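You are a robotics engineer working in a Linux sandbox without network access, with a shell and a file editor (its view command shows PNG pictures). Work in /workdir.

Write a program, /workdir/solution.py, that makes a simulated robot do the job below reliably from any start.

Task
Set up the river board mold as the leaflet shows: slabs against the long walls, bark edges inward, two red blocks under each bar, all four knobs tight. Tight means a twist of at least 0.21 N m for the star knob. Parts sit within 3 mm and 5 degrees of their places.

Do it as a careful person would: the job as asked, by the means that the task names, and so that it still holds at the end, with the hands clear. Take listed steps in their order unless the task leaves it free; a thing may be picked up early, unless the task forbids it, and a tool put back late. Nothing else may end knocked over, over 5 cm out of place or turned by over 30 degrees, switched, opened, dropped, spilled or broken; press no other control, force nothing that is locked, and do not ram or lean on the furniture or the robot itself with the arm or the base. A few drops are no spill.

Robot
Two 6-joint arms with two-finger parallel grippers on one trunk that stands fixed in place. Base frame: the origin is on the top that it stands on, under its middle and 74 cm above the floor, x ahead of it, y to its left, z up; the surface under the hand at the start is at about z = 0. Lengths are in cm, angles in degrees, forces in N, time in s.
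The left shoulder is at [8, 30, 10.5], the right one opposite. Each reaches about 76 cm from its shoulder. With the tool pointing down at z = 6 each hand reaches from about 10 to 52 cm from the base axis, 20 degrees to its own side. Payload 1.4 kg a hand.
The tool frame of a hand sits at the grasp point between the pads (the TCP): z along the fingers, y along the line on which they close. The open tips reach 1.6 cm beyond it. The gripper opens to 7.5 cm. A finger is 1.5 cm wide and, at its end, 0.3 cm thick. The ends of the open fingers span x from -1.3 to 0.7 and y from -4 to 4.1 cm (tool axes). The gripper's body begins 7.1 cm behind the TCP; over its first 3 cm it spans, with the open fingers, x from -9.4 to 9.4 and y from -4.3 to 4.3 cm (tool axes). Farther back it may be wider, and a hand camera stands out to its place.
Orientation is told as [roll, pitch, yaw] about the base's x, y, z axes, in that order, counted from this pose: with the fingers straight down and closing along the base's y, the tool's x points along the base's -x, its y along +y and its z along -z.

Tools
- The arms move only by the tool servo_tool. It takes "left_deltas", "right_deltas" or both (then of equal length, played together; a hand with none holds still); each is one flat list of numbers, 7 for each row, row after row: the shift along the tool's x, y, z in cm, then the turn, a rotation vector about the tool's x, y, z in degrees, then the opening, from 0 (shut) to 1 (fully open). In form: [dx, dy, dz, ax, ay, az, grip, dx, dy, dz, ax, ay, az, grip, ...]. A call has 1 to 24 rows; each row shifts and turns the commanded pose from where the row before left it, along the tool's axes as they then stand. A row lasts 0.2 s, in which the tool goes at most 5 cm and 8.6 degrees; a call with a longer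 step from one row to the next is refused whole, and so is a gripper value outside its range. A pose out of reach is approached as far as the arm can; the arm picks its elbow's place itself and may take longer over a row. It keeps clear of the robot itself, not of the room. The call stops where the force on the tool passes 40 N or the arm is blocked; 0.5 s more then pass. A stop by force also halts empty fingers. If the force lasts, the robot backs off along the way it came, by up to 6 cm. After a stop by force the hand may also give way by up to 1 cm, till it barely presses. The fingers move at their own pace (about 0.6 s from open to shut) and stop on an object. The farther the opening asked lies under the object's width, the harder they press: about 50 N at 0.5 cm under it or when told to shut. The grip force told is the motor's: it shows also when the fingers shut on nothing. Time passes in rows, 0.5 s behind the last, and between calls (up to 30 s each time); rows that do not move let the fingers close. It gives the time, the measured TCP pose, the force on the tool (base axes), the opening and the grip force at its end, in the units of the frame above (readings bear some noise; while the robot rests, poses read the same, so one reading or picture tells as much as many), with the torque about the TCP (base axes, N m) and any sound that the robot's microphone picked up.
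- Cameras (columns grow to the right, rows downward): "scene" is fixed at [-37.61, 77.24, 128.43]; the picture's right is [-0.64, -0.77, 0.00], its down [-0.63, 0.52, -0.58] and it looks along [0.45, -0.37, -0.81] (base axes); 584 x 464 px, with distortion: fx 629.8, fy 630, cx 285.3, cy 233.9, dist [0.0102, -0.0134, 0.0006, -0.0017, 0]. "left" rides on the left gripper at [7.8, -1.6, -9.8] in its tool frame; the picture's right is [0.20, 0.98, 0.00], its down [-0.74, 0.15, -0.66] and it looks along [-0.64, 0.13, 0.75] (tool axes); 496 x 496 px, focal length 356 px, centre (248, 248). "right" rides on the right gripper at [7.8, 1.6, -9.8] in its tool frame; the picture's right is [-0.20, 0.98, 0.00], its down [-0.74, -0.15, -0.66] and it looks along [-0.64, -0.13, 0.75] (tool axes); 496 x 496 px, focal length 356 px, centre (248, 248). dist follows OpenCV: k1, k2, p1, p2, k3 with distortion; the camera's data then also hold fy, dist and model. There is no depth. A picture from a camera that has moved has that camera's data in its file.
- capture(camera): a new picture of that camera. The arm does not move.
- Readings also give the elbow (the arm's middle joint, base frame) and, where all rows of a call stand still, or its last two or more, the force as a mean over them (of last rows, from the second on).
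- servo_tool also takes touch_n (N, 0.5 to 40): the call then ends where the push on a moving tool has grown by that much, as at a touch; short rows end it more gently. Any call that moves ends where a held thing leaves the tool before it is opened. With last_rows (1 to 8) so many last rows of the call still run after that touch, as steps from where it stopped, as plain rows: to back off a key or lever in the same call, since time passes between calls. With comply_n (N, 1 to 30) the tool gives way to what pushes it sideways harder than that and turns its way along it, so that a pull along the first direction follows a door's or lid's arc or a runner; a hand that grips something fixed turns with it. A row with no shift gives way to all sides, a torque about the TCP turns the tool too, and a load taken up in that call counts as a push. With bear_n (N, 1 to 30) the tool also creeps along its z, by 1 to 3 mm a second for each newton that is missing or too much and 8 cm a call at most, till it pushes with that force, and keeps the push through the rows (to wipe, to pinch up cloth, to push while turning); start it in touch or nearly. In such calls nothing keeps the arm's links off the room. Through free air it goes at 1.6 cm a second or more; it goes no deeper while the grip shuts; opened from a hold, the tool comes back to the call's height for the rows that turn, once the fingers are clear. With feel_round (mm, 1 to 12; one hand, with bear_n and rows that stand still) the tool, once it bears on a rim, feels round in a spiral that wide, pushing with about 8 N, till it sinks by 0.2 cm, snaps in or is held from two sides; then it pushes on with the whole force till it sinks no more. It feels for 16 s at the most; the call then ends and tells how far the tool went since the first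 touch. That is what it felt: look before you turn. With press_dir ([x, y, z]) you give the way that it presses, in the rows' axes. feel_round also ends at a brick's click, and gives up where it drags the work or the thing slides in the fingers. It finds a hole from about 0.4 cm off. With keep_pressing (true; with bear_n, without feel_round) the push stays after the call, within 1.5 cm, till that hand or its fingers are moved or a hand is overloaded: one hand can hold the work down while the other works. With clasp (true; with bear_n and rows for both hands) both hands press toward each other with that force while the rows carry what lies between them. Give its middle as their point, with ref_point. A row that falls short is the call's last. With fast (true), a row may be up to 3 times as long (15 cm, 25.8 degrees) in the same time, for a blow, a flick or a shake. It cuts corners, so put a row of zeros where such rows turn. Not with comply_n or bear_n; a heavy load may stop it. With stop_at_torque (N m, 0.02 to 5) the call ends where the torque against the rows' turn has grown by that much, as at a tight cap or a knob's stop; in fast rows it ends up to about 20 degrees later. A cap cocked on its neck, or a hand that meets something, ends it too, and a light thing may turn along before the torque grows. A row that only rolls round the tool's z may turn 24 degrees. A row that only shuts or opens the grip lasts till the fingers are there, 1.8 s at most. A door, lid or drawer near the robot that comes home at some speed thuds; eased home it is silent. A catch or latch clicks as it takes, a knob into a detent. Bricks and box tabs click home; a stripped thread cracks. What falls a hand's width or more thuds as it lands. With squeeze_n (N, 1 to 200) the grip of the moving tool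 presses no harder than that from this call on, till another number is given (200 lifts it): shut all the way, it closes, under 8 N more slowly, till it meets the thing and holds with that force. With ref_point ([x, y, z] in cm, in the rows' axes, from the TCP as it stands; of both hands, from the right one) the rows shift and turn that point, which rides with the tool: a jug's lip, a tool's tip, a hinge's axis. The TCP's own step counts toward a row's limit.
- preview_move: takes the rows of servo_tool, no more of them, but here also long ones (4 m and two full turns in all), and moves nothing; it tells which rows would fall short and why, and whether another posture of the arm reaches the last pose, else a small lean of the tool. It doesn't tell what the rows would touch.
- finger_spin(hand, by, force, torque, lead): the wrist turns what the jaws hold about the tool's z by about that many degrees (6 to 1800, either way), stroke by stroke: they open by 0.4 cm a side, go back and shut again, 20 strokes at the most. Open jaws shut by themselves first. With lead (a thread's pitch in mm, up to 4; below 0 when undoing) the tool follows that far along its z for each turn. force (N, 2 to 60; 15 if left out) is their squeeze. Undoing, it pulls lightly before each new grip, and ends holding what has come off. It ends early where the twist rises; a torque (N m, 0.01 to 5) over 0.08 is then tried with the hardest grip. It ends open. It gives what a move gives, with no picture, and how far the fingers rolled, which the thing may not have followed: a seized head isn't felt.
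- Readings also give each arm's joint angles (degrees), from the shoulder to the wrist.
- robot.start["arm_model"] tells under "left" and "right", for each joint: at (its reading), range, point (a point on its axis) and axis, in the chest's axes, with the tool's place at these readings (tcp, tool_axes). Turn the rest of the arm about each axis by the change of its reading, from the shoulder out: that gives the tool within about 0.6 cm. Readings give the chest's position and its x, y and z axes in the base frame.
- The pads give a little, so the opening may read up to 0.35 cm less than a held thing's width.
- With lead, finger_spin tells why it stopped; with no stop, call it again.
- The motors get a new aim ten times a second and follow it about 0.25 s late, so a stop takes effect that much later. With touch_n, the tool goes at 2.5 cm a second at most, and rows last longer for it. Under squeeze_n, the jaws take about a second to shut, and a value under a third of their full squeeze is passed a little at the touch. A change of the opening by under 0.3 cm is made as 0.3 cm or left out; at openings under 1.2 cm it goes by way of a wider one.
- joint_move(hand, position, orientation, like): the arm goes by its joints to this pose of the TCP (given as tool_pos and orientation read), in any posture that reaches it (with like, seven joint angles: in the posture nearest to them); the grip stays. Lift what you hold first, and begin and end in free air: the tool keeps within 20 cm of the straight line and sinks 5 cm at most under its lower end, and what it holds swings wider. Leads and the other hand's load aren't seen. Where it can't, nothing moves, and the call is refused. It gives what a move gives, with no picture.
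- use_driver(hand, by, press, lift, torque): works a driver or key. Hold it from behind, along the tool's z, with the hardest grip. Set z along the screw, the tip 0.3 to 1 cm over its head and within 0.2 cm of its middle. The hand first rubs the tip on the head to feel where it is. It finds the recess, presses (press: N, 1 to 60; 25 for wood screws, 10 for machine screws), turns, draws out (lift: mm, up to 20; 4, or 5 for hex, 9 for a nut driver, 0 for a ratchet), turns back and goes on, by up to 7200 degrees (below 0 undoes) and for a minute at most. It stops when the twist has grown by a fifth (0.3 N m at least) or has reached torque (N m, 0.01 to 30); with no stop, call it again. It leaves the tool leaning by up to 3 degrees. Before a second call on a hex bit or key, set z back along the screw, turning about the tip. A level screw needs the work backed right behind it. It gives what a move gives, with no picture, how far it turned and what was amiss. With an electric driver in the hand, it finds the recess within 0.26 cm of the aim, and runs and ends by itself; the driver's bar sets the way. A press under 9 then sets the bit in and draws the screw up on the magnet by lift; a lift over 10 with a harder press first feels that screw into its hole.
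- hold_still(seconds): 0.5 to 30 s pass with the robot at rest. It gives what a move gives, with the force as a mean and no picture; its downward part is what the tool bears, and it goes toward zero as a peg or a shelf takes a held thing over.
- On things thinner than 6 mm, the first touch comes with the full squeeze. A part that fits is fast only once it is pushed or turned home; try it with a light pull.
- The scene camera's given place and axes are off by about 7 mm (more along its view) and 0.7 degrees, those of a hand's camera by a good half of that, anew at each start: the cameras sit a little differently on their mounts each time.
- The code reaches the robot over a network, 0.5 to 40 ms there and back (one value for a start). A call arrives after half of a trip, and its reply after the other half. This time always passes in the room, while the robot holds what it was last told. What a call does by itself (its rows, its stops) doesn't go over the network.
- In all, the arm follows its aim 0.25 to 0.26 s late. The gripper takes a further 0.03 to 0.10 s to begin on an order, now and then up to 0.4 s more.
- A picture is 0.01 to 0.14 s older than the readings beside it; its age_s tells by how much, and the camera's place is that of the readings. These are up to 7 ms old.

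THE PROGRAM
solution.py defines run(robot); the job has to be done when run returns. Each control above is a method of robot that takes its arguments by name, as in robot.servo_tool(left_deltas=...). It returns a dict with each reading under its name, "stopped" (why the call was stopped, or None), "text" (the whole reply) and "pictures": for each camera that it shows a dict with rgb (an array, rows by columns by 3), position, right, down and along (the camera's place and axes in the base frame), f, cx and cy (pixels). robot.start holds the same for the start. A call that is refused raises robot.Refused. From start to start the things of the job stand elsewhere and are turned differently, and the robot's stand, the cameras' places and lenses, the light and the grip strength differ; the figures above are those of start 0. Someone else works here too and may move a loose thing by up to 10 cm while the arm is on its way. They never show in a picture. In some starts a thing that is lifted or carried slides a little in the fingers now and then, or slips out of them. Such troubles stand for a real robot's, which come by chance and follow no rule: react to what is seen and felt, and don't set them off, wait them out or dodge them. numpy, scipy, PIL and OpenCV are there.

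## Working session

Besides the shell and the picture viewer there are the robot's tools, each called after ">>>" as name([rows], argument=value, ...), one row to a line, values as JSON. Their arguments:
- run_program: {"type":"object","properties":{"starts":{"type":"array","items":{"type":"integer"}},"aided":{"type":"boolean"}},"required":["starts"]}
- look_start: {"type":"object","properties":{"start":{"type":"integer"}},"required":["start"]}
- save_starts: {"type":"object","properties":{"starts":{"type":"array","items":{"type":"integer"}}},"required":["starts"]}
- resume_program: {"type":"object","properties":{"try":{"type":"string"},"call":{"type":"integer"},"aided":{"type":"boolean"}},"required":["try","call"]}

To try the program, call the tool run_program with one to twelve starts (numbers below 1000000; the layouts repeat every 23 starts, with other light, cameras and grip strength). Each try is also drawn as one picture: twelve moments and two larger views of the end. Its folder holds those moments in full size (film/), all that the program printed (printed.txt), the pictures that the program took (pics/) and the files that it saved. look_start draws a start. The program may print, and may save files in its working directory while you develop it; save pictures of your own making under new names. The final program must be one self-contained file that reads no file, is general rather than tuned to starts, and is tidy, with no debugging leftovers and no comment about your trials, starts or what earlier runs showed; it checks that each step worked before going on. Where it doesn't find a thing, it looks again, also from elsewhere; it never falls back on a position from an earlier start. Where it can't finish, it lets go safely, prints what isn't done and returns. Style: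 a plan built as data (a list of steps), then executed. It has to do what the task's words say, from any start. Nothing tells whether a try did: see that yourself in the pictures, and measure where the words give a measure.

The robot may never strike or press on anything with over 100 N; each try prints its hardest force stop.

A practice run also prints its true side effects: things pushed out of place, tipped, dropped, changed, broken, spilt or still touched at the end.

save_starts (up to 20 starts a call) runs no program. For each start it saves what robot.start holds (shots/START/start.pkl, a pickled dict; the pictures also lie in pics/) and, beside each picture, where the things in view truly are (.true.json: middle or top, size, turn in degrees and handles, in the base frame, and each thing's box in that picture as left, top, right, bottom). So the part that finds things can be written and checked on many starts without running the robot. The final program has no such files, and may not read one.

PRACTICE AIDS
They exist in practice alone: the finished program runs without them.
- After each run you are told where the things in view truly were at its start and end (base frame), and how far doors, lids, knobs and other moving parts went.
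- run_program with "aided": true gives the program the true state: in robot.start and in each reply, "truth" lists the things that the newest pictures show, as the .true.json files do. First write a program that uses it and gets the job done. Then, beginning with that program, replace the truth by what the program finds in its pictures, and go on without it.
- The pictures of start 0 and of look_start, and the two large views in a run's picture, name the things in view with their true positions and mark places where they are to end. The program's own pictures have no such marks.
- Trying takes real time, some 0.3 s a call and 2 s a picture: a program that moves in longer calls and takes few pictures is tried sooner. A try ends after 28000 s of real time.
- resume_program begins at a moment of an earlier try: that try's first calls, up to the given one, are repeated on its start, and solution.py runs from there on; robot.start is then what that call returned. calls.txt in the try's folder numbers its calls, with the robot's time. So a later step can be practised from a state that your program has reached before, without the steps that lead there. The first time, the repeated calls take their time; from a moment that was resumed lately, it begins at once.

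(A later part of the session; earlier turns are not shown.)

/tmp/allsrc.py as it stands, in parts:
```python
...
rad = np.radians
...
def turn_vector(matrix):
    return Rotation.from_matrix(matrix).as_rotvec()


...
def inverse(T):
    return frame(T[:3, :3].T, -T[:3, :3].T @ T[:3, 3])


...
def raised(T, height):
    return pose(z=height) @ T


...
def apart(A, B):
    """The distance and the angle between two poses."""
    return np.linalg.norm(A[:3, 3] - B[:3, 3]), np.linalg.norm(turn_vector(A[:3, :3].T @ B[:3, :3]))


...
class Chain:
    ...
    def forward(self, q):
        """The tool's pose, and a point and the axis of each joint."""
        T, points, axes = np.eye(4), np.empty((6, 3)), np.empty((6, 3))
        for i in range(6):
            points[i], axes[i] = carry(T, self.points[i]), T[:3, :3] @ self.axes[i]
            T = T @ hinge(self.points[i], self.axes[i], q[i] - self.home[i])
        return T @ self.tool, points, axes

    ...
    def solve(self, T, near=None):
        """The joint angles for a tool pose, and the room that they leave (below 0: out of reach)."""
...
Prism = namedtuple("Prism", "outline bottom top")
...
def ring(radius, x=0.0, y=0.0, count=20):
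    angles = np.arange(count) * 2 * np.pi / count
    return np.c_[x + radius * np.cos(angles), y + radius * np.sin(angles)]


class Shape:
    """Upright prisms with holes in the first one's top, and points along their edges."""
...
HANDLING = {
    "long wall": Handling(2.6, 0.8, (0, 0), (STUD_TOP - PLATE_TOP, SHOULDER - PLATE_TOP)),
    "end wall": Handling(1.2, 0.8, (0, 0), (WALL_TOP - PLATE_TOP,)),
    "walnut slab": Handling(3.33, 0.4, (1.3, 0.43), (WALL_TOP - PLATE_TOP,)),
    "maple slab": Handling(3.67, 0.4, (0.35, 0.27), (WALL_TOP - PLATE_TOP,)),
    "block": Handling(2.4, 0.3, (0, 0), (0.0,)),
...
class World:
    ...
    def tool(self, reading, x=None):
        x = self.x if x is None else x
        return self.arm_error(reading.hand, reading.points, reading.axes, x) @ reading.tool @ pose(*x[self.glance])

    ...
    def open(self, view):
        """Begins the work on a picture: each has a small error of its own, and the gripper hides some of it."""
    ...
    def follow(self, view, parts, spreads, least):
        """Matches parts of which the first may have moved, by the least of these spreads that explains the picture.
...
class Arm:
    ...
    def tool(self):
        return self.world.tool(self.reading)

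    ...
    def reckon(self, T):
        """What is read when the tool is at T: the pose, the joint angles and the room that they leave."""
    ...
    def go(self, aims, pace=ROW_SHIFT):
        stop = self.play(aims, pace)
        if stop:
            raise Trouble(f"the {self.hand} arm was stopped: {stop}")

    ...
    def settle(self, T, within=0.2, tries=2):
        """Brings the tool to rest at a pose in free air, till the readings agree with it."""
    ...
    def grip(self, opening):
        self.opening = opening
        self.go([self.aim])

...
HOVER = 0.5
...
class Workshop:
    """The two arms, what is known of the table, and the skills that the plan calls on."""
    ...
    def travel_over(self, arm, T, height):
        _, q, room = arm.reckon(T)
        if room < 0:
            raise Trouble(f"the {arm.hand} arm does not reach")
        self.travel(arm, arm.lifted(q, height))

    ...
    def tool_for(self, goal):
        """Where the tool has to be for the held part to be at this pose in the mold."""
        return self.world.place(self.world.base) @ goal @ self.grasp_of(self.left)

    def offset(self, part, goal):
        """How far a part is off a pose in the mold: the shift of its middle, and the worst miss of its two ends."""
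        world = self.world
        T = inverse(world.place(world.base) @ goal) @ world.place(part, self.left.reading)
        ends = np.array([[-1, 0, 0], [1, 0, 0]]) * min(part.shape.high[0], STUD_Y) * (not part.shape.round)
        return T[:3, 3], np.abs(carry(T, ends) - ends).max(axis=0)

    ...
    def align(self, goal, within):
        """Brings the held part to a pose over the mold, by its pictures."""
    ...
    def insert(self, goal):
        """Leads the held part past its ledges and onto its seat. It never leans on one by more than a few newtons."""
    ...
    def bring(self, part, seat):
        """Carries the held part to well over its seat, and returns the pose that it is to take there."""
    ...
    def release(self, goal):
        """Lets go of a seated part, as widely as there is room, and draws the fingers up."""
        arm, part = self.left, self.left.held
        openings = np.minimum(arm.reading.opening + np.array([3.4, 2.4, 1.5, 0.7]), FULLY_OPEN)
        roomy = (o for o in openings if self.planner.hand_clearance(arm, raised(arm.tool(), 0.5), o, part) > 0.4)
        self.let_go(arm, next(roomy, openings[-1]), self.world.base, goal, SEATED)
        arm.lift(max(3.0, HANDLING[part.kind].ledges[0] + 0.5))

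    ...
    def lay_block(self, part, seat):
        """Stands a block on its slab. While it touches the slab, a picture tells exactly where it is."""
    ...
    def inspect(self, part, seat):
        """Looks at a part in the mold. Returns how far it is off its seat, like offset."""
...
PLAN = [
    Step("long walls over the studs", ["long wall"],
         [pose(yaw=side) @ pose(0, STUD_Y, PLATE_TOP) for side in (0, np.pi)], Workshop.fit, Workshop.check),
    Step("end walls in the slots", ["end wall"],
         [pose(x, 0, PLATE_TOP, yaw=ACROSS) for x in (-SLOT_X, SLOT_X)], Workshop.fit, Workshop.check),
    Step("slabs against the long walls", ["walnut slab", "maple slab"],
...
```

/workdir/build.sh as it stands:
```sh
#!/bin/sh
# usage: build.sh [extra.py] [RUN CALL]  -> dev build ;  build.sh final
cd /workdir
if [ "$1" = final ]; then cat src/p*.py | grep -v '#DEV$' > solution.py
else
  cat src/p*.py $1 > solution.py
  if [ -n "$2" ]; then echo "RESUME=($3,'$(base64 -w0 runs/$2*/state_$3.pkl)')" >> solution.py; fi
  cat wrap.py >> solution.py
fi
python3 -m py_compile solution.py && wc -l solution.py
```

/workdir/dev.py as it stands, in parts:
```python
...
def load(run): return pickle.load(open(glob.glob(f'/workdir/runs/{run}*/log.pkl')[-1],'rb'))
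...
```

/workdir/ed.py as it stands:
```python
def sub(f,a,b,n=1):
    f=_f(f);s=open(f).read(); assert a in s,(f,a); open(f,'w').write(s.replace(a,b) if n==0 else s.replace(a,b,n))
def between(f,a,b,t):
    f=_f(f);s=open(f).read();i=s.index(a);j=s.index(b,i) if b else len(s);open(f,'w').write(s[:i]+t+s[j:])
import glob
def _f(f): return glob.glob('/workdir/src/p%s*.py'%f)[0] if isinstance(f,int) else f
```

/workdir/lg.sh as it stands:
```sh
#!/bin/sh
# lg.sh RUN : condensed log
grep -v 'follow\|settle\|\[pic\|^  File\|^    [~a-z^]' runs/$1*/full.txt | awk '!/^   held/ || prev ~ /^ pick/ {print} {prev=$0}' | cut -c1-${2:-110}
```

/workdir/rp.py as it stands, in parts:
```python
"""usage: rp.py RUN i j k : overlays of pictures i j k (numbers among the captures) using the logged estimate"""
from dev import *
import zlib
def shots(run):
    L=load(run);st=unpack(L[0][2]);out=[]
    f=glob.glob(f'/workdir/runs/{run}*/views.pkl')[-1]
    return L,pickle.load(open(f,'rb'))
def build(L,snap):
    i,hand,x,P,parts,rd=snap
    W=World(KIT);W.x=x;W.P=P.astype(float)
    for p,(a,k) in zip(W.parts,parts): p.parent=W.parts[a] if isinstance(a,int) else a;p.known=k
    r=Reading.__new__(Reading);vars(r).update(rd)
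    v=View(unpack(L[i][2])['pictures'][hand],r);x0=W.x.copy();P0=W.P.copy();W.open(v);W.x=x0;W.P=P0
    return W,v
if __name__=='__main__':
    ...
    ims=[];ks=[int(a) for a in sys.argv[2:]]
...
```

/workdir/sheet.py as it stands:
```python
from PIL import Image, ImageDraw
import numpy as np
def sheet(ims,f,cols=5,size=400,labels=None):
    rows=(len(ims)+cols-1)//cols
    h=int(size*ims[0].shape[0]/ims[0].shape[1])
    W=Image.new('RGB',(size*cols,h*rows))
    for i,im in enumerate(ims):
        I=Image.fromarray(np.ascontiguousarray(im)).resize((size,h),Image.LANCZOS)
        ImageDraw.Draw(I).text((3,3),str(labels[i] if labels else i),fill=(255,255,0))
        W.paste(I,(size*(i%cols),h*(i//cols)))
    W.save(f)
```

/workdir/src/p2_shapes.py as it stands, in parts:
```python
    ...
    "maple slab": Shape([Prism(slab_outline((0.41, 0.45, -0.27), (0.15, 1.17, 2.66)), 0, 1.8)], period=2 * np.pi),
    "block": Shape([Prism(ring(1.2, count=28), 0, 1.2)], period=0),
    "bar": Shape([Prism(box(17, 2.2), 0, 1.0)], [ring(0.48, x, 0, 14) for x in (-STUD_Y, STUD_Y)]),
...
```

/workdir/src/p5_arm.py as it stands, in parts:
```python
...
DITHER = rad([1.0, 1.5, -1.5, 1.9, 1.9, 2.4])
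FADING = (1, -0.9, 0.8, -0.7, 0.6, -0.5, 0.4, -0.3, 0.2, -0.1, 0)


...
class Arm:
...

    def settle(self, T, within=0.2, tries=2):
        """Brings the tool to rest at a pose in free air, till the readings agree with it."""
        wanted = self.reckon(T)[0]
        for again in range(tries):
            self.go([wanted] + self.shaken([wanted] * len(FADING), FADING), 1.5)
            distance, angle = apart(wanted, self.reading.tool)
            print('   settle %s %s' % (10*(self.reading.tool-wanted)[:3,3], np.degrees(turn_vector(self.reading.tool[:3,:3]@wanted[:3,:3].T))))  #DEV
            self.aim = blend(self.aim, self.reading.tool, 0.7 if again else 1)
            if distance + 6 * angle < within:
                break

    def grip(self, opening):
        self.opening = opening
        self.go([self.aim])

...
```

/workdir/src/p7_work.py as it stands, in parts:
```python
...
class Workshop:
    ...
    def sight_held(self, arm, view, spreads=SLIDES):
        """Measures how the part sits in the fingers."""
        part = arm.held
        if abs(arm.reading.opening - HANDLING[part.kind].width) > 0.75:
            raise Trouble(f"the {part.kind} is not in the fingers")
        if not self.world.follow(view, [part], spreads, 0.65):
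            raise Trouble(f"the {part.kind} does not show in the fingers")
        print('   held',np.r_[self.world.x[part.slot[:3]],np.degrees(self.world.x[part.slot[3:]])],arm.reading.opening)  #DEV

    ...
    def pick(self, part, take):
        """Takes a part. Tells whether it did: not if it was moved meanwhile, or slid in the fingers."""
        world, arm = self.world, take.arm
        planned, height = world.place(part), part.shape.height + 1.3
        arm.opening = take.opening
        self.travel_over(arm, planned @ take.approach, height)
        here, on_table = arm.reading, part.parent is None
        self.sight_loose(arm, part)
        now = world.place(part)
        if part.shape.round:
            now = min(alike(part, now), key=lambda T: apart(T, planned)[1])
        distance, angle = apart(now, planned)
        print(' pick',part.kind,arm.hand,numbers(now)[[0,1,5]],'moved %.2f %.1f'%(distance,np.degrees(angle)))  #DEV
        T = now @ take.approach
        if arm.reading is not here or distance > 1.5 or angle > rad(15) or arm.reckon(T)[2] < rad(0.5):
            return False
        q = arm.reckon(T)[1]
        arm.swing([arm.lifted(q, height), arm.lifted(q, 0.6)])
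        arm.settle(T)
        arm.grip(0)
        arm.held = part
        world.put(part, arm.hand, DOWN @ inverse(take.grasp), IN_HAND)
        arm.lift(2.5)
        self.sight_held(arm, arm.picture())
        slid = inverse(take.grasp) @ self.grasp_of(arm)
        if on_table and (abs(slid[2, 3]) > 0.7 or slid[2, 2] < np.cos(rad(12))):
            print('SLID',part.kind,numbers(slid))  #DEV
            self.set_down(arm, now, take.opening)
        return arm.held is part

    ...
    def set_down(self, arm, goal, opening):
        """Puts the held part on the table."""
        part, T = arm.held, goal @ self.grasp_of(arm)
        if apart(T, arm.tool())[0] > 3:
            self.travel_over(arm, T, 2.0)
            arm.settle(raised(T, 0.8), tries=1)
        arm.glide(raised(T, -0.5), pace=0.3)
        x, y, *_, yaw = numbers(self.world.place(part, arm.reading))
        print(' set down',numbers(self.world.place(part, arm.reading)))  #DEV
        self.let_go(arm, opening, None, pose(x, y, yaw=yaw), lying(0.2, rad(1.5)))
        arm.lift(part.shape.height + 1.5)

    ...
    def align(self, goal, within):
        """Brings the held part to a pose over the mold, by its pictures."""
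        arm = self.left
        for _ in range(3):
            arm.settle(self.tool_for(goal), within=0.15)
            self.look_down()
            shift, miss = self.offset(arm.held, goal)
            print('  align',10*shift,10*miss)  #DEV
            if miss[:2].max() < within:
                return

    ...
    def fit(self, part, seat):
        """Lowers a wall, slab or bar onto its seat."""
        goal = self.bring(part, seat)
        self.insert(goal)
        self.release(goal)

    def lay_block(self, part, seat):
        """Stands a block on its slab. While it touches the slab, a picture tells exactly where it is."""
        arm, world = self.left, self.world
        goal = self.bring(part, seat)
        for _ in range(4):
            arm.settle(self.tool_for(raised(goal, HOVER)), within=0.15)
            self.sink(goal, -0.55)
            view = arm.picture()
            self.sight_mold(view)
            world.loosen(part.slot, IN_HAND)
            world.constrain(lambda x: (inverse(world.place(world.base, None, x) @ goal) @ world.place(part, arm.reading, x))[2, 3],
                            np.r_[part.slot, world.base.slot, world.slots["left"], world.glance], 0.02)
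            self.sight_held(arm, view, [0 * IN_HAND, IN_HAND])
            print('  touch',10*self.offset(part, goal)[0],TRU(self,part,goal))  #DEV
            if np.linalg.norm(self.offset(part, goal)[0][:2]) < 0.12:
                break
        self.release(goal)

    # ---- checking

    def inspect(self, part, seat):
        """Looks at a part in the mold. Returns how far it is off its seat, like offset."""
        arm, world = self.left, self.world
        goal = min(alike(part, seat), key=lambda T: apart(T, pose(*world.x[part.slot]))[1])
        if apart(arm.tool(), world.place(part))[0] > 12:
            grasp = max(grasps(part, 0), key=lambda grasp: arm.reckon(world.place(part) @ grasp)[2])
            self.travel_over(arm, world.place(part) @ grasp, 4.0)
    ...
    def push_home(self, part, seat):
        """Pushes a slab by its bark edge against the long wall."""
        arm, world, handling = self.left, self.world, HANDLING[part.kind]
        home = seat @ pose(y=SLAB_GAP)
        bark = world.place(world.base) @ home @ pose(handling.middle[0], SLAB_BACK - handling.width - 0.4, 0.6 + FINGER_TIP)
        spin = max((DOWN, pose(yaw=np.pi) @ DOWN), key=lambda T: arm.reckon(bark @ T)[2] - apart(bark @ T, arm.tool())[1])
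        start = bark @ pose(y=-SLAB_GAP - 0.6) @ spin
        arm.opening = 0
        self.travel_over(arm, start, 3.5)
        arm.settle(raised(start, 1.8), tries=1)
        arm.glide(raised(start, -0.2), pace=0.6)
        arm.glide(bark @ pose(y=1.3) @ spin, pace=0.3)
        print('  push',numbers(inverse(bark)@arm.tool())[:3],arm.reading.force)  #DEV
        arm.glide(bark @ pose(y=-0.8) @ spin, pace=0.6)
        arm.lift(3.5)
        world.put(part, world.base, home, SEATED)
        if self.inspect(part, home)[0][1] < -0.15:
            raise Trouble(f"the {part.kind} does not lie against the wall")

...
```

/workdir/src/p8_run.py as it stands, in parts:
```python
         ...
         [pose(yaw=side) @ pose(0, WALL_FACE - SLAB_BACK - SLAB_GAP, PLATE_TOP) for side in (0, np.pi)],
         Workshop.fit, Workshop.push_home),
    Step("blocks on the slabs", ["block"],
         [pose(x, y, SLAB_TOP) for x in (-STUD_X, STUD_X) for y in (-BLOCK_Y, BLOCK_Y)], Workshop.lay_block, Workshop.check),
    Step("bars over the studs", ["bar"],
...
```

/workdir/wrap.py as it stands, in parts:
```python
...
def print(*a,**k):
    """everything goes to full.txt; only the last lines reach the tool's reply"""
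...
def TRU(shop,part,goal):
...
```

View /workdir/start0/pics/000_scene.png

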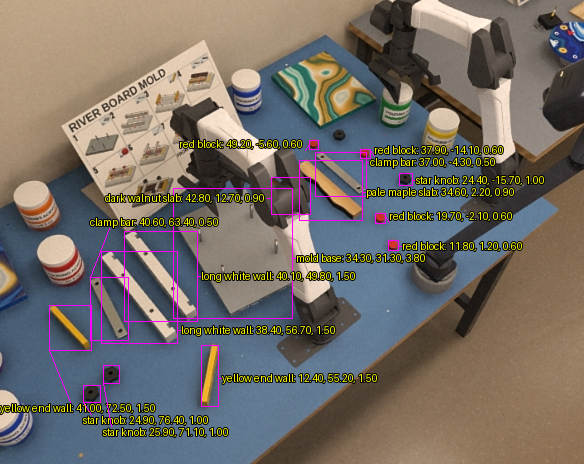

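```bash
cd /workdir; ls runs | tr '\n' ' '; ls view pics; ls runs/023_start10; ./lg.sh 023_start10 | head -150
```

```text
002_start1 004_start0 005_start0 006_start0 007_start0 008_start0 009_start0 010_start1 011_start0 011_start1 011_start2 011_start3 012_start0 012_start1 013_start0 013_start1 014_start1 014_start4 014_start5 015_start0 015_start1 015_start2 015_start3 016_start0 016_start1 016_start2 016_start3 017_start0 017_start1 017_start2 017_start3 017_start4 017_start5 018_start0 019_start0 020_start0 021_start0 022_start0 023_start10 023_start11 023_start12 023_start13 023_start14 023_start15 023_start16 023_start17 023_start6 023_start7 023_start8 023_start9 024_start0 024_start15 024_start4 025_start0 025_start15 pics:

view:
a.png
leaf.png
scenes0.png
scenes1.png
w0.pkl
w1.pkl
w2.pkl
w3.pkl
calls.txt
film
film.png
full.txt
log.pkl
pics
printed.txt
solution.py
state_100.pkl
state_125.pkl
state_154.pkl
state_181.pkl
state_221.pkl
state_250.pkl
state_278.pkl
state_280.pkl
state_314.pkl
state_358.pkl
state_360.pkl
state_37.pkl
state_373.pkl
state_382.pkl
state_397.pkl
state_406.pkl
state_433.pkl
state_454.pkl
state_488.pkl
state_508.pkl
state_591.pkl
state_61.pkl
state_674.pkl
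state_763.pkl
views.pkl
survey 17 [ 0.5  -0.31  0.15  2.11  0.5   0.59]
 == checkpoint 37  t=65
 pick long wall left [32.33 50.09 -0.  ] moved 0.15 0.0
   held [-0.08 -0.01 -2.41 -0.36  0.19  0.15] 2.55
  align [-1.78 -0.3  -0.2 ] [1.78 0.45 0.24]
  align [ 0.05 -0.18  0.02] [0.06 0.2  0.3 ]
  sink 4.50 [ 2.34 -0.77 54.82] [ 2.35  0.79 55.99] [2.9 0.5 6.3]
  sink 4.50 [-0.4  -0.12 46.88] [ 0.4   0.51 46.97] [ 2.8  0.7 -1.4]
  sink 2.65 [-0.09 -0.97 36.35] [ 0.1   1.19 36.67] [1.1 1.2 6.5]
  sink 2.65 [-0.87 -0.52 27.1 ] [ 0.87  0.54 27.13] [-0.3  0.  -2.1]
  sink -0.55 [-0.66  0.5   0.41] [0.66 0.65 0.5 ] [-1.3 -1.6  2. ]
 INSPECT long wall [0.44 0.23 0.52] [0.44 0.28 0.58] ('true', array([ 1.68, -0.1 ,  0.  ]))
 == checkpoint 61  t=123
 pick long wall left [31.33 57.36  0.07] moved 0.02 0.0
   held [-0.17 -0.02 -2.41 -0.08  0.23  0.08] 2.55
 set down [20.88 50.49  0.03  0.01 -0.   -0.46]
 pick long wall left [20.9  50.49 -0.45] moved 0.02 0.1
   held [  -0.12   -0.02   -2.37    0.05   -0.34 -180.14] 2.55
  align [-1.4   1.44 -0.39] [1.4  1.66 0.66]
  align [-0.33  1.53 -0.57] [0.33 1.55 0.66]
  align [ 0.13 -0.4  -0.36] [0.13 0.44 0.46]
  sink 4.50 [-1.02  0.71 48.45] [ 1.02  0.98 49.08] [-0.6  0.4 -1.3]
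  sink 3.95 [ 0.48  0.46 41.87] [ 0.48  0.56 42.38] [ 1.4  0.5 -1.2]
  sink 2.65 [-0.91  0.37 31.19] [ 0.92  0.39 32.18] [ 1.6 -0.1 -0.3]
  sink 2.22 [-0.47 -0.8  25.36] [ 0.48  0.95 25.98] [-0.5 -0.6 -1.7]
  sink -0.55 [-0.54  0.26  0.22] [0.55 0.29 0.97] [ 0.8 -0.1  0.5]
 INSPECT long wall [0.01 0.28 0.48] [0.01 0.32 0.51] ('true', array([-0.22,  0.52,  0.  ]))
 == checkpoint 100  t=189
 pick end wall left [11.74 65.9   0.94] moved 0.04 0.0
   held [ 0.12 -0.   -2.49 -0.37  1.07  0.08] 1.12
  align [1.18 0.92 0.36] [1.19 1.11 1.43]
  align [1.26 0.77 1.33] [1.26 0.91 1.58]
  align [ 1.12 -0.17  0.11] [1.13 0.27 0.51]
  sink 2.10 [-0.52  1.03 22.24] [ 0.52  1.24 22.28] [-1.2  0.6  0. ]
  sink -0.55 [ 0.12  1.05 -2.22] [0.12 1.15 2.29] [-0.3 -0.3  3.9]
 INSPECT end wall [-0.69  0.63 -0.3 ] [0.69 0.91 0.68] ('true', array([-1.35,  0.83,  0.  ]))
 == checkpoint 125  t=234
 pick end wall left [36.34 71.87  0.47] moved 0.08 0.0
 pick end wall left [36.39 71.92  0.47] moved 0.07 0.0
   held [-0.63  0.04 -2.64  0.54 22.85  0.24] 1.12
  align [0.55 0.57 1.79] [0.55 0.74 1.85]
  sink 2.10 [ 1.89  4.41 28.66] [ 1.89  4.42 29.3 ] [1.3 0.1 2.9]
  sink 1.97 [ 1.64  3.75 28.42] [ 1.64  3.87 29.07] [-1.3 -0.3  1.6]
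  align [-0.49  0.56  0.19] [0.49 0.71 0.33]
  sweep [ 0.75  0.66 26.88]
  sink 1.94 [ 0.8   0.99 22.53] [ 0.8   1.   22.67] [-0.5 -0.8 -0.4]
  sink -0.55 [0.3  1.21 0.6 ] [0.3  1.26 0.74] [ 1.7  0.4 -0.2]
 INSPECT end wall [-0.19  1.45 -0.7 ] [0.19 1.68 0.73] ('true', array([-2.15,  1.36,  0.  ]))
 == checkpoint 154  t=292
 pick walnut slab left [35.49  9.02  3.13] moved 0.11 0.1
   held [   1.36    0.4    -2.05   -0.86   -0.06 -182.  ] 3.46
  align [ 0.6  -1.74 -1.83] [0.6  1.74 2.22]
  align [ 0.45 -0.19 -0.14] [0.45 0.46 0.26]
  sink 2.10 [-2.15  0.78 22.93] [ 2.16  0.87 23.82] [ 0.3  0.  -0.8]
  sink -0.55 [-2.8   1.42  0.19] [2.81 1.64 1.21] [ 0.7 -0.7  1.9]
  push [ 0.38  0.11 -0.04] [-3.3  2.8  0. ]
 INSPECT walnut slab [-3.26  0.61  0.01] [3.26 0.64 0.03] ('true', array([-2.81,  0.66, -0.  ]))
 == checkpoint 181  t=336
 pick maple slab left [34.    2.38 -3.14] moved 0.05 0.0
   held [   0.48    0.28   -1.71   -0.32   -0.24 -179.2 ] 3.61
 set down [27.7  10.35  0.08 -0.01 -0.    0.53]
 pick maple slab left [27.85 10.41  0.53] moved 0.17 0.1
   held [-0.32 -0.28 -1.83  0.09 -0.08  2.18] 3.8
  align [-0.52  0.46  0.17] [0.52 0.49 0.51]
  sink 2.10 [ 2.63  0.49 24.18] [ 2.64  0.64 24.99] [ 1.3 -0.5  0.9]
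  sink 1.52 [ 2.7  -0.34 17.18] [ 2.71  0.49 17.87] [-1.3  0.5 -0.5]
  sink -0.55 [ 2.33  0.52 -0.23] [2.34 0.55 0.8 ] [ 1.5 -0.3  2.8]
  push [ 0.12  0.14 -0.1 ] [ 3.3 -3.3  0.2]
 INSPECT maple slab [2.71 0.38 0.09] [2.71 0.52 0.09] ('true', array([ 3.52,  0.71, -0.  ]))
 == checkpoint 221  t=408
 pick block left [18.42 -1.08  0.02] moved 0.04 0.2
   held [ 0.41  0.09 -2.   -0.   -2.12 -0.  ] 2.21
  sink -0.55 [-0.19 -1.18 -3.66] [0.19 1.18 3.66] [-0.1  0.3 -0.2]
  touch [-2.58 -2.25 -0.05] ('true', array([-3.7 , -3.13,  2.  ]))
  sink -0.55 [-0.55 -0.91 -1.52] [0.55 0.91 1.52] [-0.9  0.1  4.4]
  touch [-0.77 -1.06 -0.02] ('true', array([-1.18, -1.84,  1.  ]))
  sink -0.55 [ 0.37 -3.45  0.13] [0.37 3.45 0.13] [-0.1 -0.2  3.5]
  touch [ 0.16 -3.54 -0.01] ('true', array([-0.84, -4.05,  1.  ]))
  sink -0.55 [-0.13 -2.39  0.21] [0.13 2.39 0.21] [-0.4  0.5  6. ]
  touch [ 0.6  -2.6  -0.01] ('true', array([ 0.42, -3.41,  1.  ]))
 INSPECT block [-1.01 -0.09 -0.1 ] [1.01 0.09 0.1 ] ('true', array([-0.56,  0.06, -0.  ]))
 == checkpoint 250  t=460
 pick block left [24.5  -6.69  0.02] moved 0.03 0.3
   held [ 0.36  0.06 -2.    0.18 -2.09  0.  ] 2.21
  sink -0.55 [-0.8  -2.23 -2.06] [0.8  2.23 2.06] [-1.3  0.1  0.2]
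  touch [-1.86 -3.   -0.05] ('true', array([-4.04, -3.93,  3.  ]))
  sink -0.55 [-0.48 -0.36 -2.46] [0.48 0.36 2.46] [ 0.2 -0.1  1.4]
  touch [-2.02 -1.5  -0.04] ('true', array([-2.17, -1.39,  1.  ]))
  sink -0.55 [-0.97 -1.2  -0.83] [0.97 1.2  0.83] [-2.5 -1.4  2.4]
  touch [-1.43 -1.72 -0.  ] ('true', array([-1.22, -1.7 , -0.  ]))
  sink -0.55 [-0.54 -2.04  0.16] [0.54 2.04 0.16] [ 0.1 -0.3  1.8]
  touch [-2.84 -2.62  1.22] ('true', array([-1.22, -1.7 , -0.  ]))
 INSPECT block [-1.62 -6.16 -0.11] [1.62 6.16 0.11] ('true', array([-1.81, -6.76, -0.  ]))
Trouble with the block: the block is off its place
 == checkpoint 278 trouble t=510
 == checkpoint 280  t=513
 pick block left [ 36.3  -12.03  -0.  ] moved 0.34 0.4
 pick block left [ 36.47 -11.56  -0.01] moved 0.50 0.6
   held [ -0.06   0.04  -2.23  -1.71   2.06 -59.96] 2.18
  sink -0.55 [-1.12  1.55 -2.63] [1.12 1.55 2.63] [0.8 0.7 0.7]
  touch [-3.01 -0.62 -0.04] ('true', array([-3.9 , -0.97,  1.  ]))
  sink -0.55 [-0.59  1.54 -0.09] [0.59 1.54 0.09] [-0.7 -0.7  2.7]
  touch [-0.36  2.01 -0.03] ('true', array([-0.93,  1.7 ,  1.  ]))
  sink -0.55 [-1.74  2.43 -0.08] [1.74 2.43 0.08] [ 0.9 -1.   2.8]
  touch [-1.47  2.36 -0.03] ('true', array([-2.34,  1.78,  1.  ]))
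  sink -0.55 [-0.92  0.76 -0.2 ] [0.92 0.76 0.2 ] [-1.4  0.9  2.2]
  touch [-0.8   1.09 -0.02] ('true', array([-1.  ,  0.29,  1.  ]))
 INSPECT block [-1.14 -0.57  0.  ] [1.14 0.57 0.  ] ('true', array([-1.74, -0.38, -0.  ]))
 == checkpoint 314  t=583
 pick block right [46.09 -9.78  0.01] moved 0.36 0.7
   held [-0.04 -0.07 -1.94  0.01  3.07 -0.  ] 2.21
 set down [24.57 -1.72  0.01  0.01 -0.   -0.  ]
 pick block left [24.48 -1.78 -0.  ] moved 0.11 0.1
   held [ 0.12  0.09 -1.9  -0.63  3.07  0.02] 2.21
  sink -0.55 [ 0.85  1.78 -1.57] [0.85 1.78 1.57] [ 1.  -0.2  2.7]
  touch [-0.51  1.79 -0.02] ('true', array([-1.24,  1.47,  1.  ]))
  sink -0.55 [1.89 1.78 0.16] [1.89 1.78 0.16] [ 1.3 -0.8  3. ]
  touch [ 1.87  1.59 -0.01] ('true', array([0.66, 0.85, 1.  ]))
  sink -0.55 [ 0.94  1.61 -0.31] [0.94 1.61 0.31] [1.5 0.1 4.7]
  touch [ 0.79  2.07 -0.01] ('true', array([-0.29,  1.16,  1.  ]))
  sink -0.55 [1.25 1.39 0.28] [1.25 1.39 0.28] [ 1.9 -1.3  2.8]
  touch [ 0.94  1.29 -0.  ] ('true', array([-0.29,  1.16,  1.  ]))
 INSPECT block [-0.19 -2.15 -0.01] [0.19 2.15 0.01] ('true', array([ 0.07, -4.22, -0.  ]))
Trouble with the block: the block is off its place
 == checkpoint 358 trouble t=668
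 == checkpoint 360  t=671
 pick block left [26.68 23.51 -1.27] moved 0.16 0.1
   held [ 0.14  0.11 -1.92 -0.38  3.59  0.01] 2.21
  sink -0.55 [ 0.66  1.51 -1.73] [0.66 1.51 1.73] [0.5 0.  1.6]
Trouble with the block: the mold is not where it was
 == checkpoint 373 trouble t=689
 set down [34.94 13.39  0.17 -0.01 -0.01  0.  ]
 == checkpoint 382  t=704
 pick block left [36.63 34.88  1.88] moved 0.14 0.0
   held [ 0.22  0.04 -2.03  0.08 -2.24  0.  ] 2.21
  sink -0.55 [ 1.09  2.46 -1.52] [1.09 2.46 1.52] [0.9 0.2 2.3]
Trouble with the block: the block does not show in the fingers
 == checkpoint 397 trouble t=733
 set down [34.74 46.58 -0.02  0.01 -0.01 -0.  ]
 == checkpoint 406  t=748
 pick block left [34.65 46.64 -0.  ] moved 0.11 0.1
   held [  0.35   0.05  -1.95  -1.43   2.45 -29.96] 2.21
  sink -0.55 [ 0.89 -1.22 -2.29] [0.89 1.22 2.29] [-0.5 -0.5 -0.9]
  touch [-0.12 -3.78 -0.04] ('true', array([-2.93, -3.68,  2.  ]))
  sink -0.55 [ 1.23 -2.85 -0.43] [1.23 2.85 0.43] [-0.4 -0.5  0.6]
  touch [ 0.72 -3.14 -0.  ] ('true', array([-2.16, -2.49,  2.  ]))
  sink -0.55 [ 1.51 -1.65 -1.88] [1.51 1.65 1.88] [-1.  -0.8 -0.4]
  touch [ 0.38 -2.9  -0.02] ('true', array([-1.39, -1.31, -0.  ]))
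  sink -0.55 [-0.03 -1.76  0.25] [0.03 1.76 0.25] [1.8 0.4 1.1]
  touch [ 0.66 -2.17  0.01] ('true', array([-0.62, -0.12, -0.  ]))
```

```bash
cd /workdir; cp -r src src_bak2; cat > e1.py <<'EOF'
from ed import *
sub(5,'''FADING = (1, -0.9, 0.8, -0.7, 0.6, -0.5, 0.4, -0.3, 0.2, -0.1, 0)
''','''DEAD_BAND = rad(0.4)
''')
between(5,'    def settle(self','    def grip(self','''    def settle(self, T, within=0.1, tries=7):
        """Brings the tool to rest at a pose in free air, till the readings agree with it. Returns what is left.

        Each joint's aim leads by what its friction holds back. A miss that lasts is put down to sag.
        """
        wanted, goal, _ = self.reckon(T)
        for again in range(tries):
            q = self.chain.solve(self.reading.tool, self.reading.q)[0]
            lead = DEAD_BAND * np.clip((goal - q) / rad(0.2), -1, 1)
            if again:
                sag = np.clip(0.5 * (goal - q), -DEAD_BAND, DEAD_BAND)
                self.aim = self.aim @ inverse(self.reading.tool) @ self.chain.forward(q - sag)[0]
            stations = [q, goal] if apart(wanted, self.reading.tool)[0] > 0.7 else [goal]
            self.go([self.chain.forward(station + lead)[0] for station in stations], 0.8)
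            distance, angle = apart(wanted, self.reading.tool)
            print('   settle %s %s' % (10*(self.reading.tool-wanted)[:3,3], np.degrees(turn_vector(self.reading.tool[:3,:3]@wanted[:3,:3].T))))  #DEV
            if distance + 6 * angle < within or again > 1 and distance > 0.6:
                break
        return distance

''')
sub(2,'Shape([Prism(ring(1.2, count=28), 0, 1.2)], period=0)','Shape([Prism(ring(1.18, count=48), 0.04, 1.16)], period=0)')
sub(7,'        arm.settle(T)\n','        arm.settle(T, within=0.15)\n')
sub(7,'arm.settle(raised(T, 0.8), tries=1)','arm.settle(raised(T, 0.8), within=0.4)')
sub(7,'arm.settle(raised(start, 1.8), tries=1)','arm.settle(raised(start, 1.8), within=0.2)')
sub(7,'arm.settle(self.tool_for(goal), within=0.15)','arm.settle(self.tool_for(goal))')
between(7,'    def lay_block(','    # ---- checking','''    def lay(self, part, seat):
        """Brings a slab or a block exactly over its seat, all but touching it, and lets it go."""
        arm, ledge = self.left, HANDLING[part.kind].ledges[0]
        goal = self.bring(part, seat)
        self.align(raised(goal, ledge + HOVER), within=0.15)
        if ledge and arm.settle(self.tool_for(raised(goal, ledge - 1.0)), within=0.2) > 0.5:
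            self.insert(goal)
        self.align(raised(goal, 0.2), within=0.08)
        print('  laid',10*self.offset(part, goal)[0],TRU(self,part,goal))  #DEV
        self.release(goal)

''')
sub(8,'Workshop.fit, Workshop.push_home','Workshop.lay, Workshop.push_home')
sub(8,'Workshop.lay_block','Workshop.lay')
sub(7,'"""Lowers a wall, slab or bar onto its seat."""','"""Lowers a wall or a bar onto its seat."""')
sub(7,'''        if not self.world.follow(view, [part], spreads, 0.65):
''','''        if self.world.follow(view, [part], spreads, 0.65) is False:
''')
sub(7,'''        arm.opening = 0
        self.travel_over(arm, start, 3.5)''','''        self.inspect(part, seat)  #DEV
        arm.opening = 0
        self.travel_over(arm, start, 3.5)''')
EOF
python3 e1.py; cat > x7.py <<'EOF'
del PLAN[4:]
EOF
./build.sh x7.py; ./lg.sh 023_start11 | grep -B6 -A6 stopped | head -40;  ./lg.sh 023_start12 | grep -B6 -A6 stopped | head -40; ./lg.sh 023_start14 | grep -B6 -A6 stopped | head -40
```

```text
1624 solution.py
  sink 2.10 [-1.64  0.33 23.52] [ 1.64  0.43 24.17] [ 0.5 -1.1  0.6]
  sink 1.45 [-1.16  0.89 16.85] [ 1.16  1.   17.4 ] [-1.6  0.7 -1.2]
  sink -0.55 [-1.    0.54 -1.66] [1.01 0.54 2.1 ] [0.8 0.  1.5]
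 INSPECT end wall [ 0.2   0.29 -0.15] [0.2  0.31 0.63] ('true', array([-1.05,  1.03,  0.  ]))
 == checkpoint 142  t=279
 pick walnut slab left [29.95 10.05 -3.12] moved 0.08 0.0
Trouble with the walnut slab: the left arm was stopped: stopped in row 1 (left hand): the force on the tool pa
 == checkpoint 147 trouble t=286
 == checkpoint 149  t=288
 pick maple slab left [29.57  3.64  3.13] moved 0.07 0.0
   held [   0.47    0.31   -1.9    -0.05   -0.16 -179.49] 3.63
  align [-0.6   1.35 -0.49] [0.6  1.49 0.58]
  align [-0.94  0.79  0.07] [0.94 1.21 0.19]
--
  twist 179 [ 1.19 -0.86 22.61] [2.6 0.6 1.2] 2.96 None
  twist 179 [ 0.89 -0.75 23.87] [4.8 0.  0.8] 2.96 None
  twist 179 [ 1.5  -0.69 22.4 ] [2.1 0.8 0.9] 2.96 None
  twist 179 [ 1.86 -0.87 23.27] [0.  0.9 0.3] 2.96 None
  twist 179 [ 1.97 -0.84 22.72] [4.  0.8 1.9] 2.96 None
  twist 179 [ 0.76 -0.74 22.51] [ 2.  -0.9  2.8] 2.96 None
  twist 37 [ 0.29 -0.05 23.06] [1.7 1.8 0. ] 2.96 stopped in row 6 (left hand): the torque grew by the amount 
  twist 14 [ 1.29 -1.64 22.97] [-1.9  0.1 -0.3] 2.81 None
  twist 10 [ 0.1  -0.3  22.43] [1.9 0.3 0.3] 2.77 stopped in row 3 (left hand): the torque grew by the amount 
  twist 1 [ 0.02 -0.33 22.48] [ 0.9 -0.1  0. ] 2.77 stopped in row 3 (left hand): the torque grew by the amoun
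 TIGHT 2195
 == checkpoint 631  t=1181
 pick knob left [15.63 75.68 -0.24] moved 0.14 0.5
   held [ 0.19  0.03 -2.05  0.09 -0.33 -0.26] 2.89
  align [-0.19 -1.05  0.3 ] [0.19 1.05 0.3 ]
  align [0.42 0.07 0.6 ] [0.42 0.07 0.6 ]
--
  twist 179 [ 1.73 -0.34 22.39] [ 1.9  1.6 -0.6] 2.77 None
  twist 179 [ 0.22 -0.38 23.02] [2.9 0.8 0.6] 2.77 None
  twist 179 [ 0.9  -0.46 23.5 ] [ 2.  -0.5  1.1] 2.77 None
  twist 179 [ 0.48 -0.56 23.11] [1.6 0.5 0.6] 2.77 None
  twist 178 [ 1.31 -0.03 22.6 ] [0.3 0.6 1.4] 2.77 None
  twist 179 [ 0.44 -0.13 23.87] [ 1.3 -0.7  0.6] 2.77 None
  twist 19 [-0.21 -0.06 22.48] [-0.5  1.1  1.1] 2.77 stopped in row 4 (left hand): the torque grew by the amou
  twist 0 [-0.4  -0.05 22.39] [-0.4  0.1  0.4] 2.77 stopped in row 4 (left hand): the torque grew by the amoun
 TIGHT 2166
 INSPECT block [-3.17 -1.38 -0.14] [3.17 1.38 0.14] ('true', array([-3.39, -0.09, -0.  ]))
Trouble with the block: the block is off its place
 == checkpoint 285 trouble t=540
 == checkpoint 287  t=542
 pick block left [50.47 -5.74 -0.01] moved 0.63 0.5
 pick block right [50.56 -5.63 -0.01] moved 0.14 0.1
Trouble with the block: the right arm was stopped: stopped in row 5 (right hand): the force on the tool passed
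 == checkpoint 295 trouble t=567
 == checkpoint 297  t=569
 pick block right [ 45.58 -14.92  -0.  ] moved 0.48 0.2
   held [-0.01 -0.07 -2.   -0.05  2.93  0.  ] 2.19
 set down [36.65  2.74  0.04  0.01 -0.01 -0.  ]
 pick block left [36.19  2.98 -0.01] moved 0.52 0.1
  sink -0.55 [ 1.05  1.23 -0.44] [1.05 1.42 0.96] [0.4 0.2 1.7]
  push [-0.19  0.13  0.15] [-2.2 -2.9 -0.6]
 INSPECT maple slab [ 0.09  0.18 -0.04] [0.09 0.3  0.05] ('true', array([-0.29,  1.01, -0.  ]))
 == checkpoint 237  t=448
 pick block left [ 9.46 -1.24 -0.01] moved 0.24 0.5
   held [  0.34   0.08  -2.06   0.53  -1.86 -29.99] 2.23
Trouble with the block: the left arm was stopped: stopped in row 6 (left hand): the force on the tool passed i
 == checkpoint 251 trouble t=480
 set down [33.85 21.2  -0.13  0.   -0.01  0.  ]
 == checkpoint 260  t=495
 pick block left [27.25 -1.51  0.01] moved 0.06 0.3
   held [ 0.28  0.08 -1.92 -0.27  3.25  0.01] 2.2
  sink -0.55 [ 0.16  1.39 -1.84] [0.16 1.39 1.84] [ 1.7 -0.8  2. ]
--
  twist 180 [-1.46  0.31 23.22] [ 5.  -0.2  0.9] 2.77 None
  twist 179 [-1.17  0.44 23.12] [ 2.9 -0.7  1.5] 2.77 None
  twist 179 [-1.29  0.54 22.47] [ 2.3 -1.7 -0.3] 2.77 None
  twist 179 [-1.29  0.51 23.  ] [ 1.7 -0.5  0.2] 2.77 None
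  twist 179 [-1.3   1.06 23.02] [3.5 0.3 1.7] 2.77 None
  twist 179 [-1.38  0.32 22.49] [3.4 0.5 0.3] 2.77 None
  twist 29 [-1.58  0.54 23.37] [1.7 0.8 1.7] 2.77 stopped in row 5 (left hand): the torque grew by the amount 
  twist 2 [-1.4   1.1  23.33] [-0.2 -0.5 -0.5] 2.77 stopped in row 4 (left hand): the torque grew by the amoun
 TIGHT 2178
 == checkpoint 618  t=1212
 pick knob left [23.74 78.    0.  ] moved 0.12 0.4
   held [  -0.18    0.16   -1.87   -1.27    1.18 -186.02] 2.77
  align [ 1.43  1.17 -0.27] [1.43 1.17 0.27]
  align [-0.13  0.26  0.9 ] [0.13 0.26 0.9 ]
--
  twist 179 [-1.25 -0.1  22.34] [3.5 0.5 0.8] 2.77 None
  twist 179 [-1.48  0.9  22.95] [6.5 1.7 0.4] 2.77 None
  twist 180 [-1.73  2.01 22.74] [6.6 2.1 0.8] 2.77 None
  twist 179 [-1.78  0.69 22.92] [2.4 1.1 0.6] 2.77 None
  twist 179 [-1.77  0.69 24.39] [0.9 1.7 2.6] 2.77 None
  twist 179 [-1.69  1.1  21.96] [4.  0.5 2. ] 2.77 None
  twist 22 [-1.84 -0.6  22.55] [3.5 1.9 2.5] 2.77 stopped in row 4 (left hand): the torque grew by the amount 
  twist 1 [-2.08  0.41 22.5 ] [0.5 0.8 0.6] 2.77 stopped in row 4 (left hand): the torque grew by the amount a
 TIGHT 2174
 == checkpoint 705  t=1456
 pick knob left [31.22 79.78  0.04] moved 0.21 0.2
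```

```bash
cd /workdir; cat > t30.py <<'EOF'
"""t30.py RUN a b : calls a..b with end poses"""
from dev import *
L=load(sys.argv[1])
a,b=int(sys.argv[2]),int(sys.argv[3])
for i in range(a,min(b+1,len(L))):
    n,k,r=L[i]
    if isinstance(r,str): print(i,n,'REFUSED',r[:100]);continue
    if n=='capture': print(i,'capture',k['camera'], sum(l[0]=='capture' for l in L[:i]));continue
    h='left' if 'left_deltas' in k else 'right'
    print(i,h[0],len(k.get(h+'_deltas',[]))//7,r[h+'_tool_pos'],r[h+'_orientation'],r[h+'_ft_force'],r[h+'_grip_width'],[round(v) for v in r[h+'_joint angles']],(r['stopped'] or '')[:150], r.get('sound') or '')
EOF
python3 t30.py 023_start11 142 149; python3 t30.py 023_start12 289 297;  python3 t30.py 023_start14 238 253
```

```text
142 capture left 41
143 l 7 [28.58, 8.36, 5.76] [-4.2, -2.0, -0.2] [0.8, -0.1, 1.5] 4.91 [38, 14, 0, 104, 58, 88, 38]  
144 capture left 42
145 l 2 [28.47, 8.29, 3.23] [-3.9, -1.4, -0.3] [-1.1, 1.4, 1.0] 4.91 [38, 16, 0, 107, 53, 88, 38]  
146 l 12 [28.31, 8.28, 2.1] [-3.6, -1.0, -0.1] [-0.2, 0.7, -0.7] 4.91 [38, 17, 0, 109, 51, 88, 38]  
147 l 1 [28.24, 8.32, 2.14] [-3.5, -0.9, -0.1] [-0.6, -1.0, -0.1] 3.47 [38, 17, 0, 109, 51, 88, 38] stopped in row 1 (left hand): the force on the tool passed its limit at 40 N (the readings are from after the stop); the commanded pose is now the mea 
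148 l 1 [28.24, 8.3, 2.16] [-3.5, -0.8, -0.1] [-0.2, -0.9, 0.1] 4.64 [38, 17, 0, 109, 51, 88, 38]  
149 l 3 [28.1, 8.45, 7.48] [-3.0, -0.1, -0.2] [-0.7, 0.6, -1.2] 4.64 [38, 14, 0, 100, 64, 88, 38]  
289 capture left 73
290 l 24 [35.96, 27.52, 28.07] [-26.7, 13.7, 92.0] [1.8, 0.5, 2.1] 5.41 [-13, -10, 0, 86, 79, 73, 86]  
291 l 6 [29.57, 29.76, 27.41] [-20.7, 25.0, 119.2] [1.2, -0.1, 1.7] 5.41 [-25, -28, 0, 102, 82, 68, 104]  
292 r 24 [51.44, -15.9, 10.41] [-6.2, -14.1, 11.6] [-7.3, -2.5, -1.8] 5.41 [19, 50, 0, 38, 80, 98, 8]  
293 r 5 [50.73, -5.67, 4.18] [0.3, -12.8, 0.4] [-4.8, -2.0, -0.8] 5.41 [28, 63, 0, 27, 79, 96, 27]  
294 capture right 74
295 r 5 [50.69, -5.73, 1.89] [-0.5, -11.3, 0.4] [-1.5, -0.2, 0.1] 5.41 [28, 64, 0, 30, 76, 96, 27] stopped in row 5 (right hand): the force on the tool passed its limit at 40 N (the readings are from after the stop); the commanded pose is now the me 
296 r 1 [50.7, -5.74, 1.9] [-0.5, -11.3, 0.4] [0.0, -0.3, -0.8] 5.41 [28, 64, 0, 30, 76, 96, 27]  
297 r 2 [51.25, -5.48, 7.15] [2.5, -16.6, -0.4] [-0.2, -0.1, 0.2] 5.41 [28, 58, 0, 30, 76, 96, 27]  
238 l 24 [9.15, -0.7, 4.35] [2.7, 1.1, 29.6] [1.4, -2.7, -0.1] 5.4 [75, 10, 0, 113, 60, 88, 105]  
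239 capture left 60
240 l 2 [9.0, -0.76, 3.02] [1.8, 1.0, 29.5] [1.0, -0.3, 1.1] 5.4 [76, 10, 0, 116, 56, 89, 105]  
241 l 12 [8.91, -0.68, 2.06] [2.1, 0.8, 29.2] [-0.3, 1.6, -0.9] 5.4 [76, 11, 0, 117, 54, 89, 105]  
242 l 12 [8.82, -0.58, 2.08] [2.4, 0.8, 29.4] [0.1, 0.6, -0.7] 5.4 [76, 11, 0, 117, 54, 89, 105]  
243 l 1 [8.8, -0.55, 2.09] [2.5, 0.7, 29.4] [0.5, -0.1, 0.1] 2.23 [76, 11, 0, 117, 54, 89, 105]  
244 l 1 [8.74, -0.1, 3.92] [4.0, 0.3, 29.4] [0.2, 0.2, -2.4] 2.23 [76, 10, 0, 114, 60, 89, 105]  
245 capture left 61
246 l 24 [27.37, 23.97, 7.38] [-0.7, 2.6, -63.7] [-0.5, -0.3, 0.9] 2.23 [24, 0, 0, 117, 66, 91, -40]  
247 l 8 [28.85, 27.78, 7.72] [-4.7, -8.2, -92.9] [-3.3, -14.0, 2.3] 2.23 [10, -4, 0, 118, 69, 81, -83]  
248 capture left 62
249 l 13 [28.9, 27.71, 6.84] [-3.9, -9.6, -93.2] [-3.9, -13.3, 8.1] 2.23 [9, -4, 0, 121, 66, 80, -84]  
250 l 14 [29.02, 27.94, 6.8] [-3.7, -9.7, -93.3] [-8.3, -24.4, 13.2] 2.23 [9, -4, 0, 121, 66, 80, -85]  
251 l 10 [28.55, 27.03, 6.87] [-4.2, -13.3, -93.5] [-0.2, 0.5, -0.1] 2.23 [8, -5, 0, 121, 67, 76, -86] stopped in row 6 (left hand): the force on the tool passed its limit at 41 N (the readings are from after the stop); the commanded pose is now the mea 
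252 l 1 [28.84, 27.49, 6.88] [-3.5, -11.4, -94.0] [-0.3, -0.6, 1.3] 2.23 [9, -5, 0, 121, 67, 78, -86]  
253 l 2 [28.69, 27.71, 9.16] [-4.3, -10.4, -93.8] [-1.1, 0.0, -2.4] 2.23 [9, -5, 0, 116, 72, 79, -86]  
```

```bash
cd /workdir; python3 rp.py 023_start14 62 && cp view/a.png view/b.png; python3 rp.py 023_start11 42; python3 - <<'EOF'
from PIL import Image
a,b=Image.open('/workdir/view/a.png'),Image.open('/workdir/view/b.png')
s=Image.new('RGB',(1400,700));s.paste(a.resize((700,700)),(0,0));s.paste(b.resize((700,700)),(700,0));s.save('/workdir/view/a.png')
EOF
```

```text
156 
165 
```

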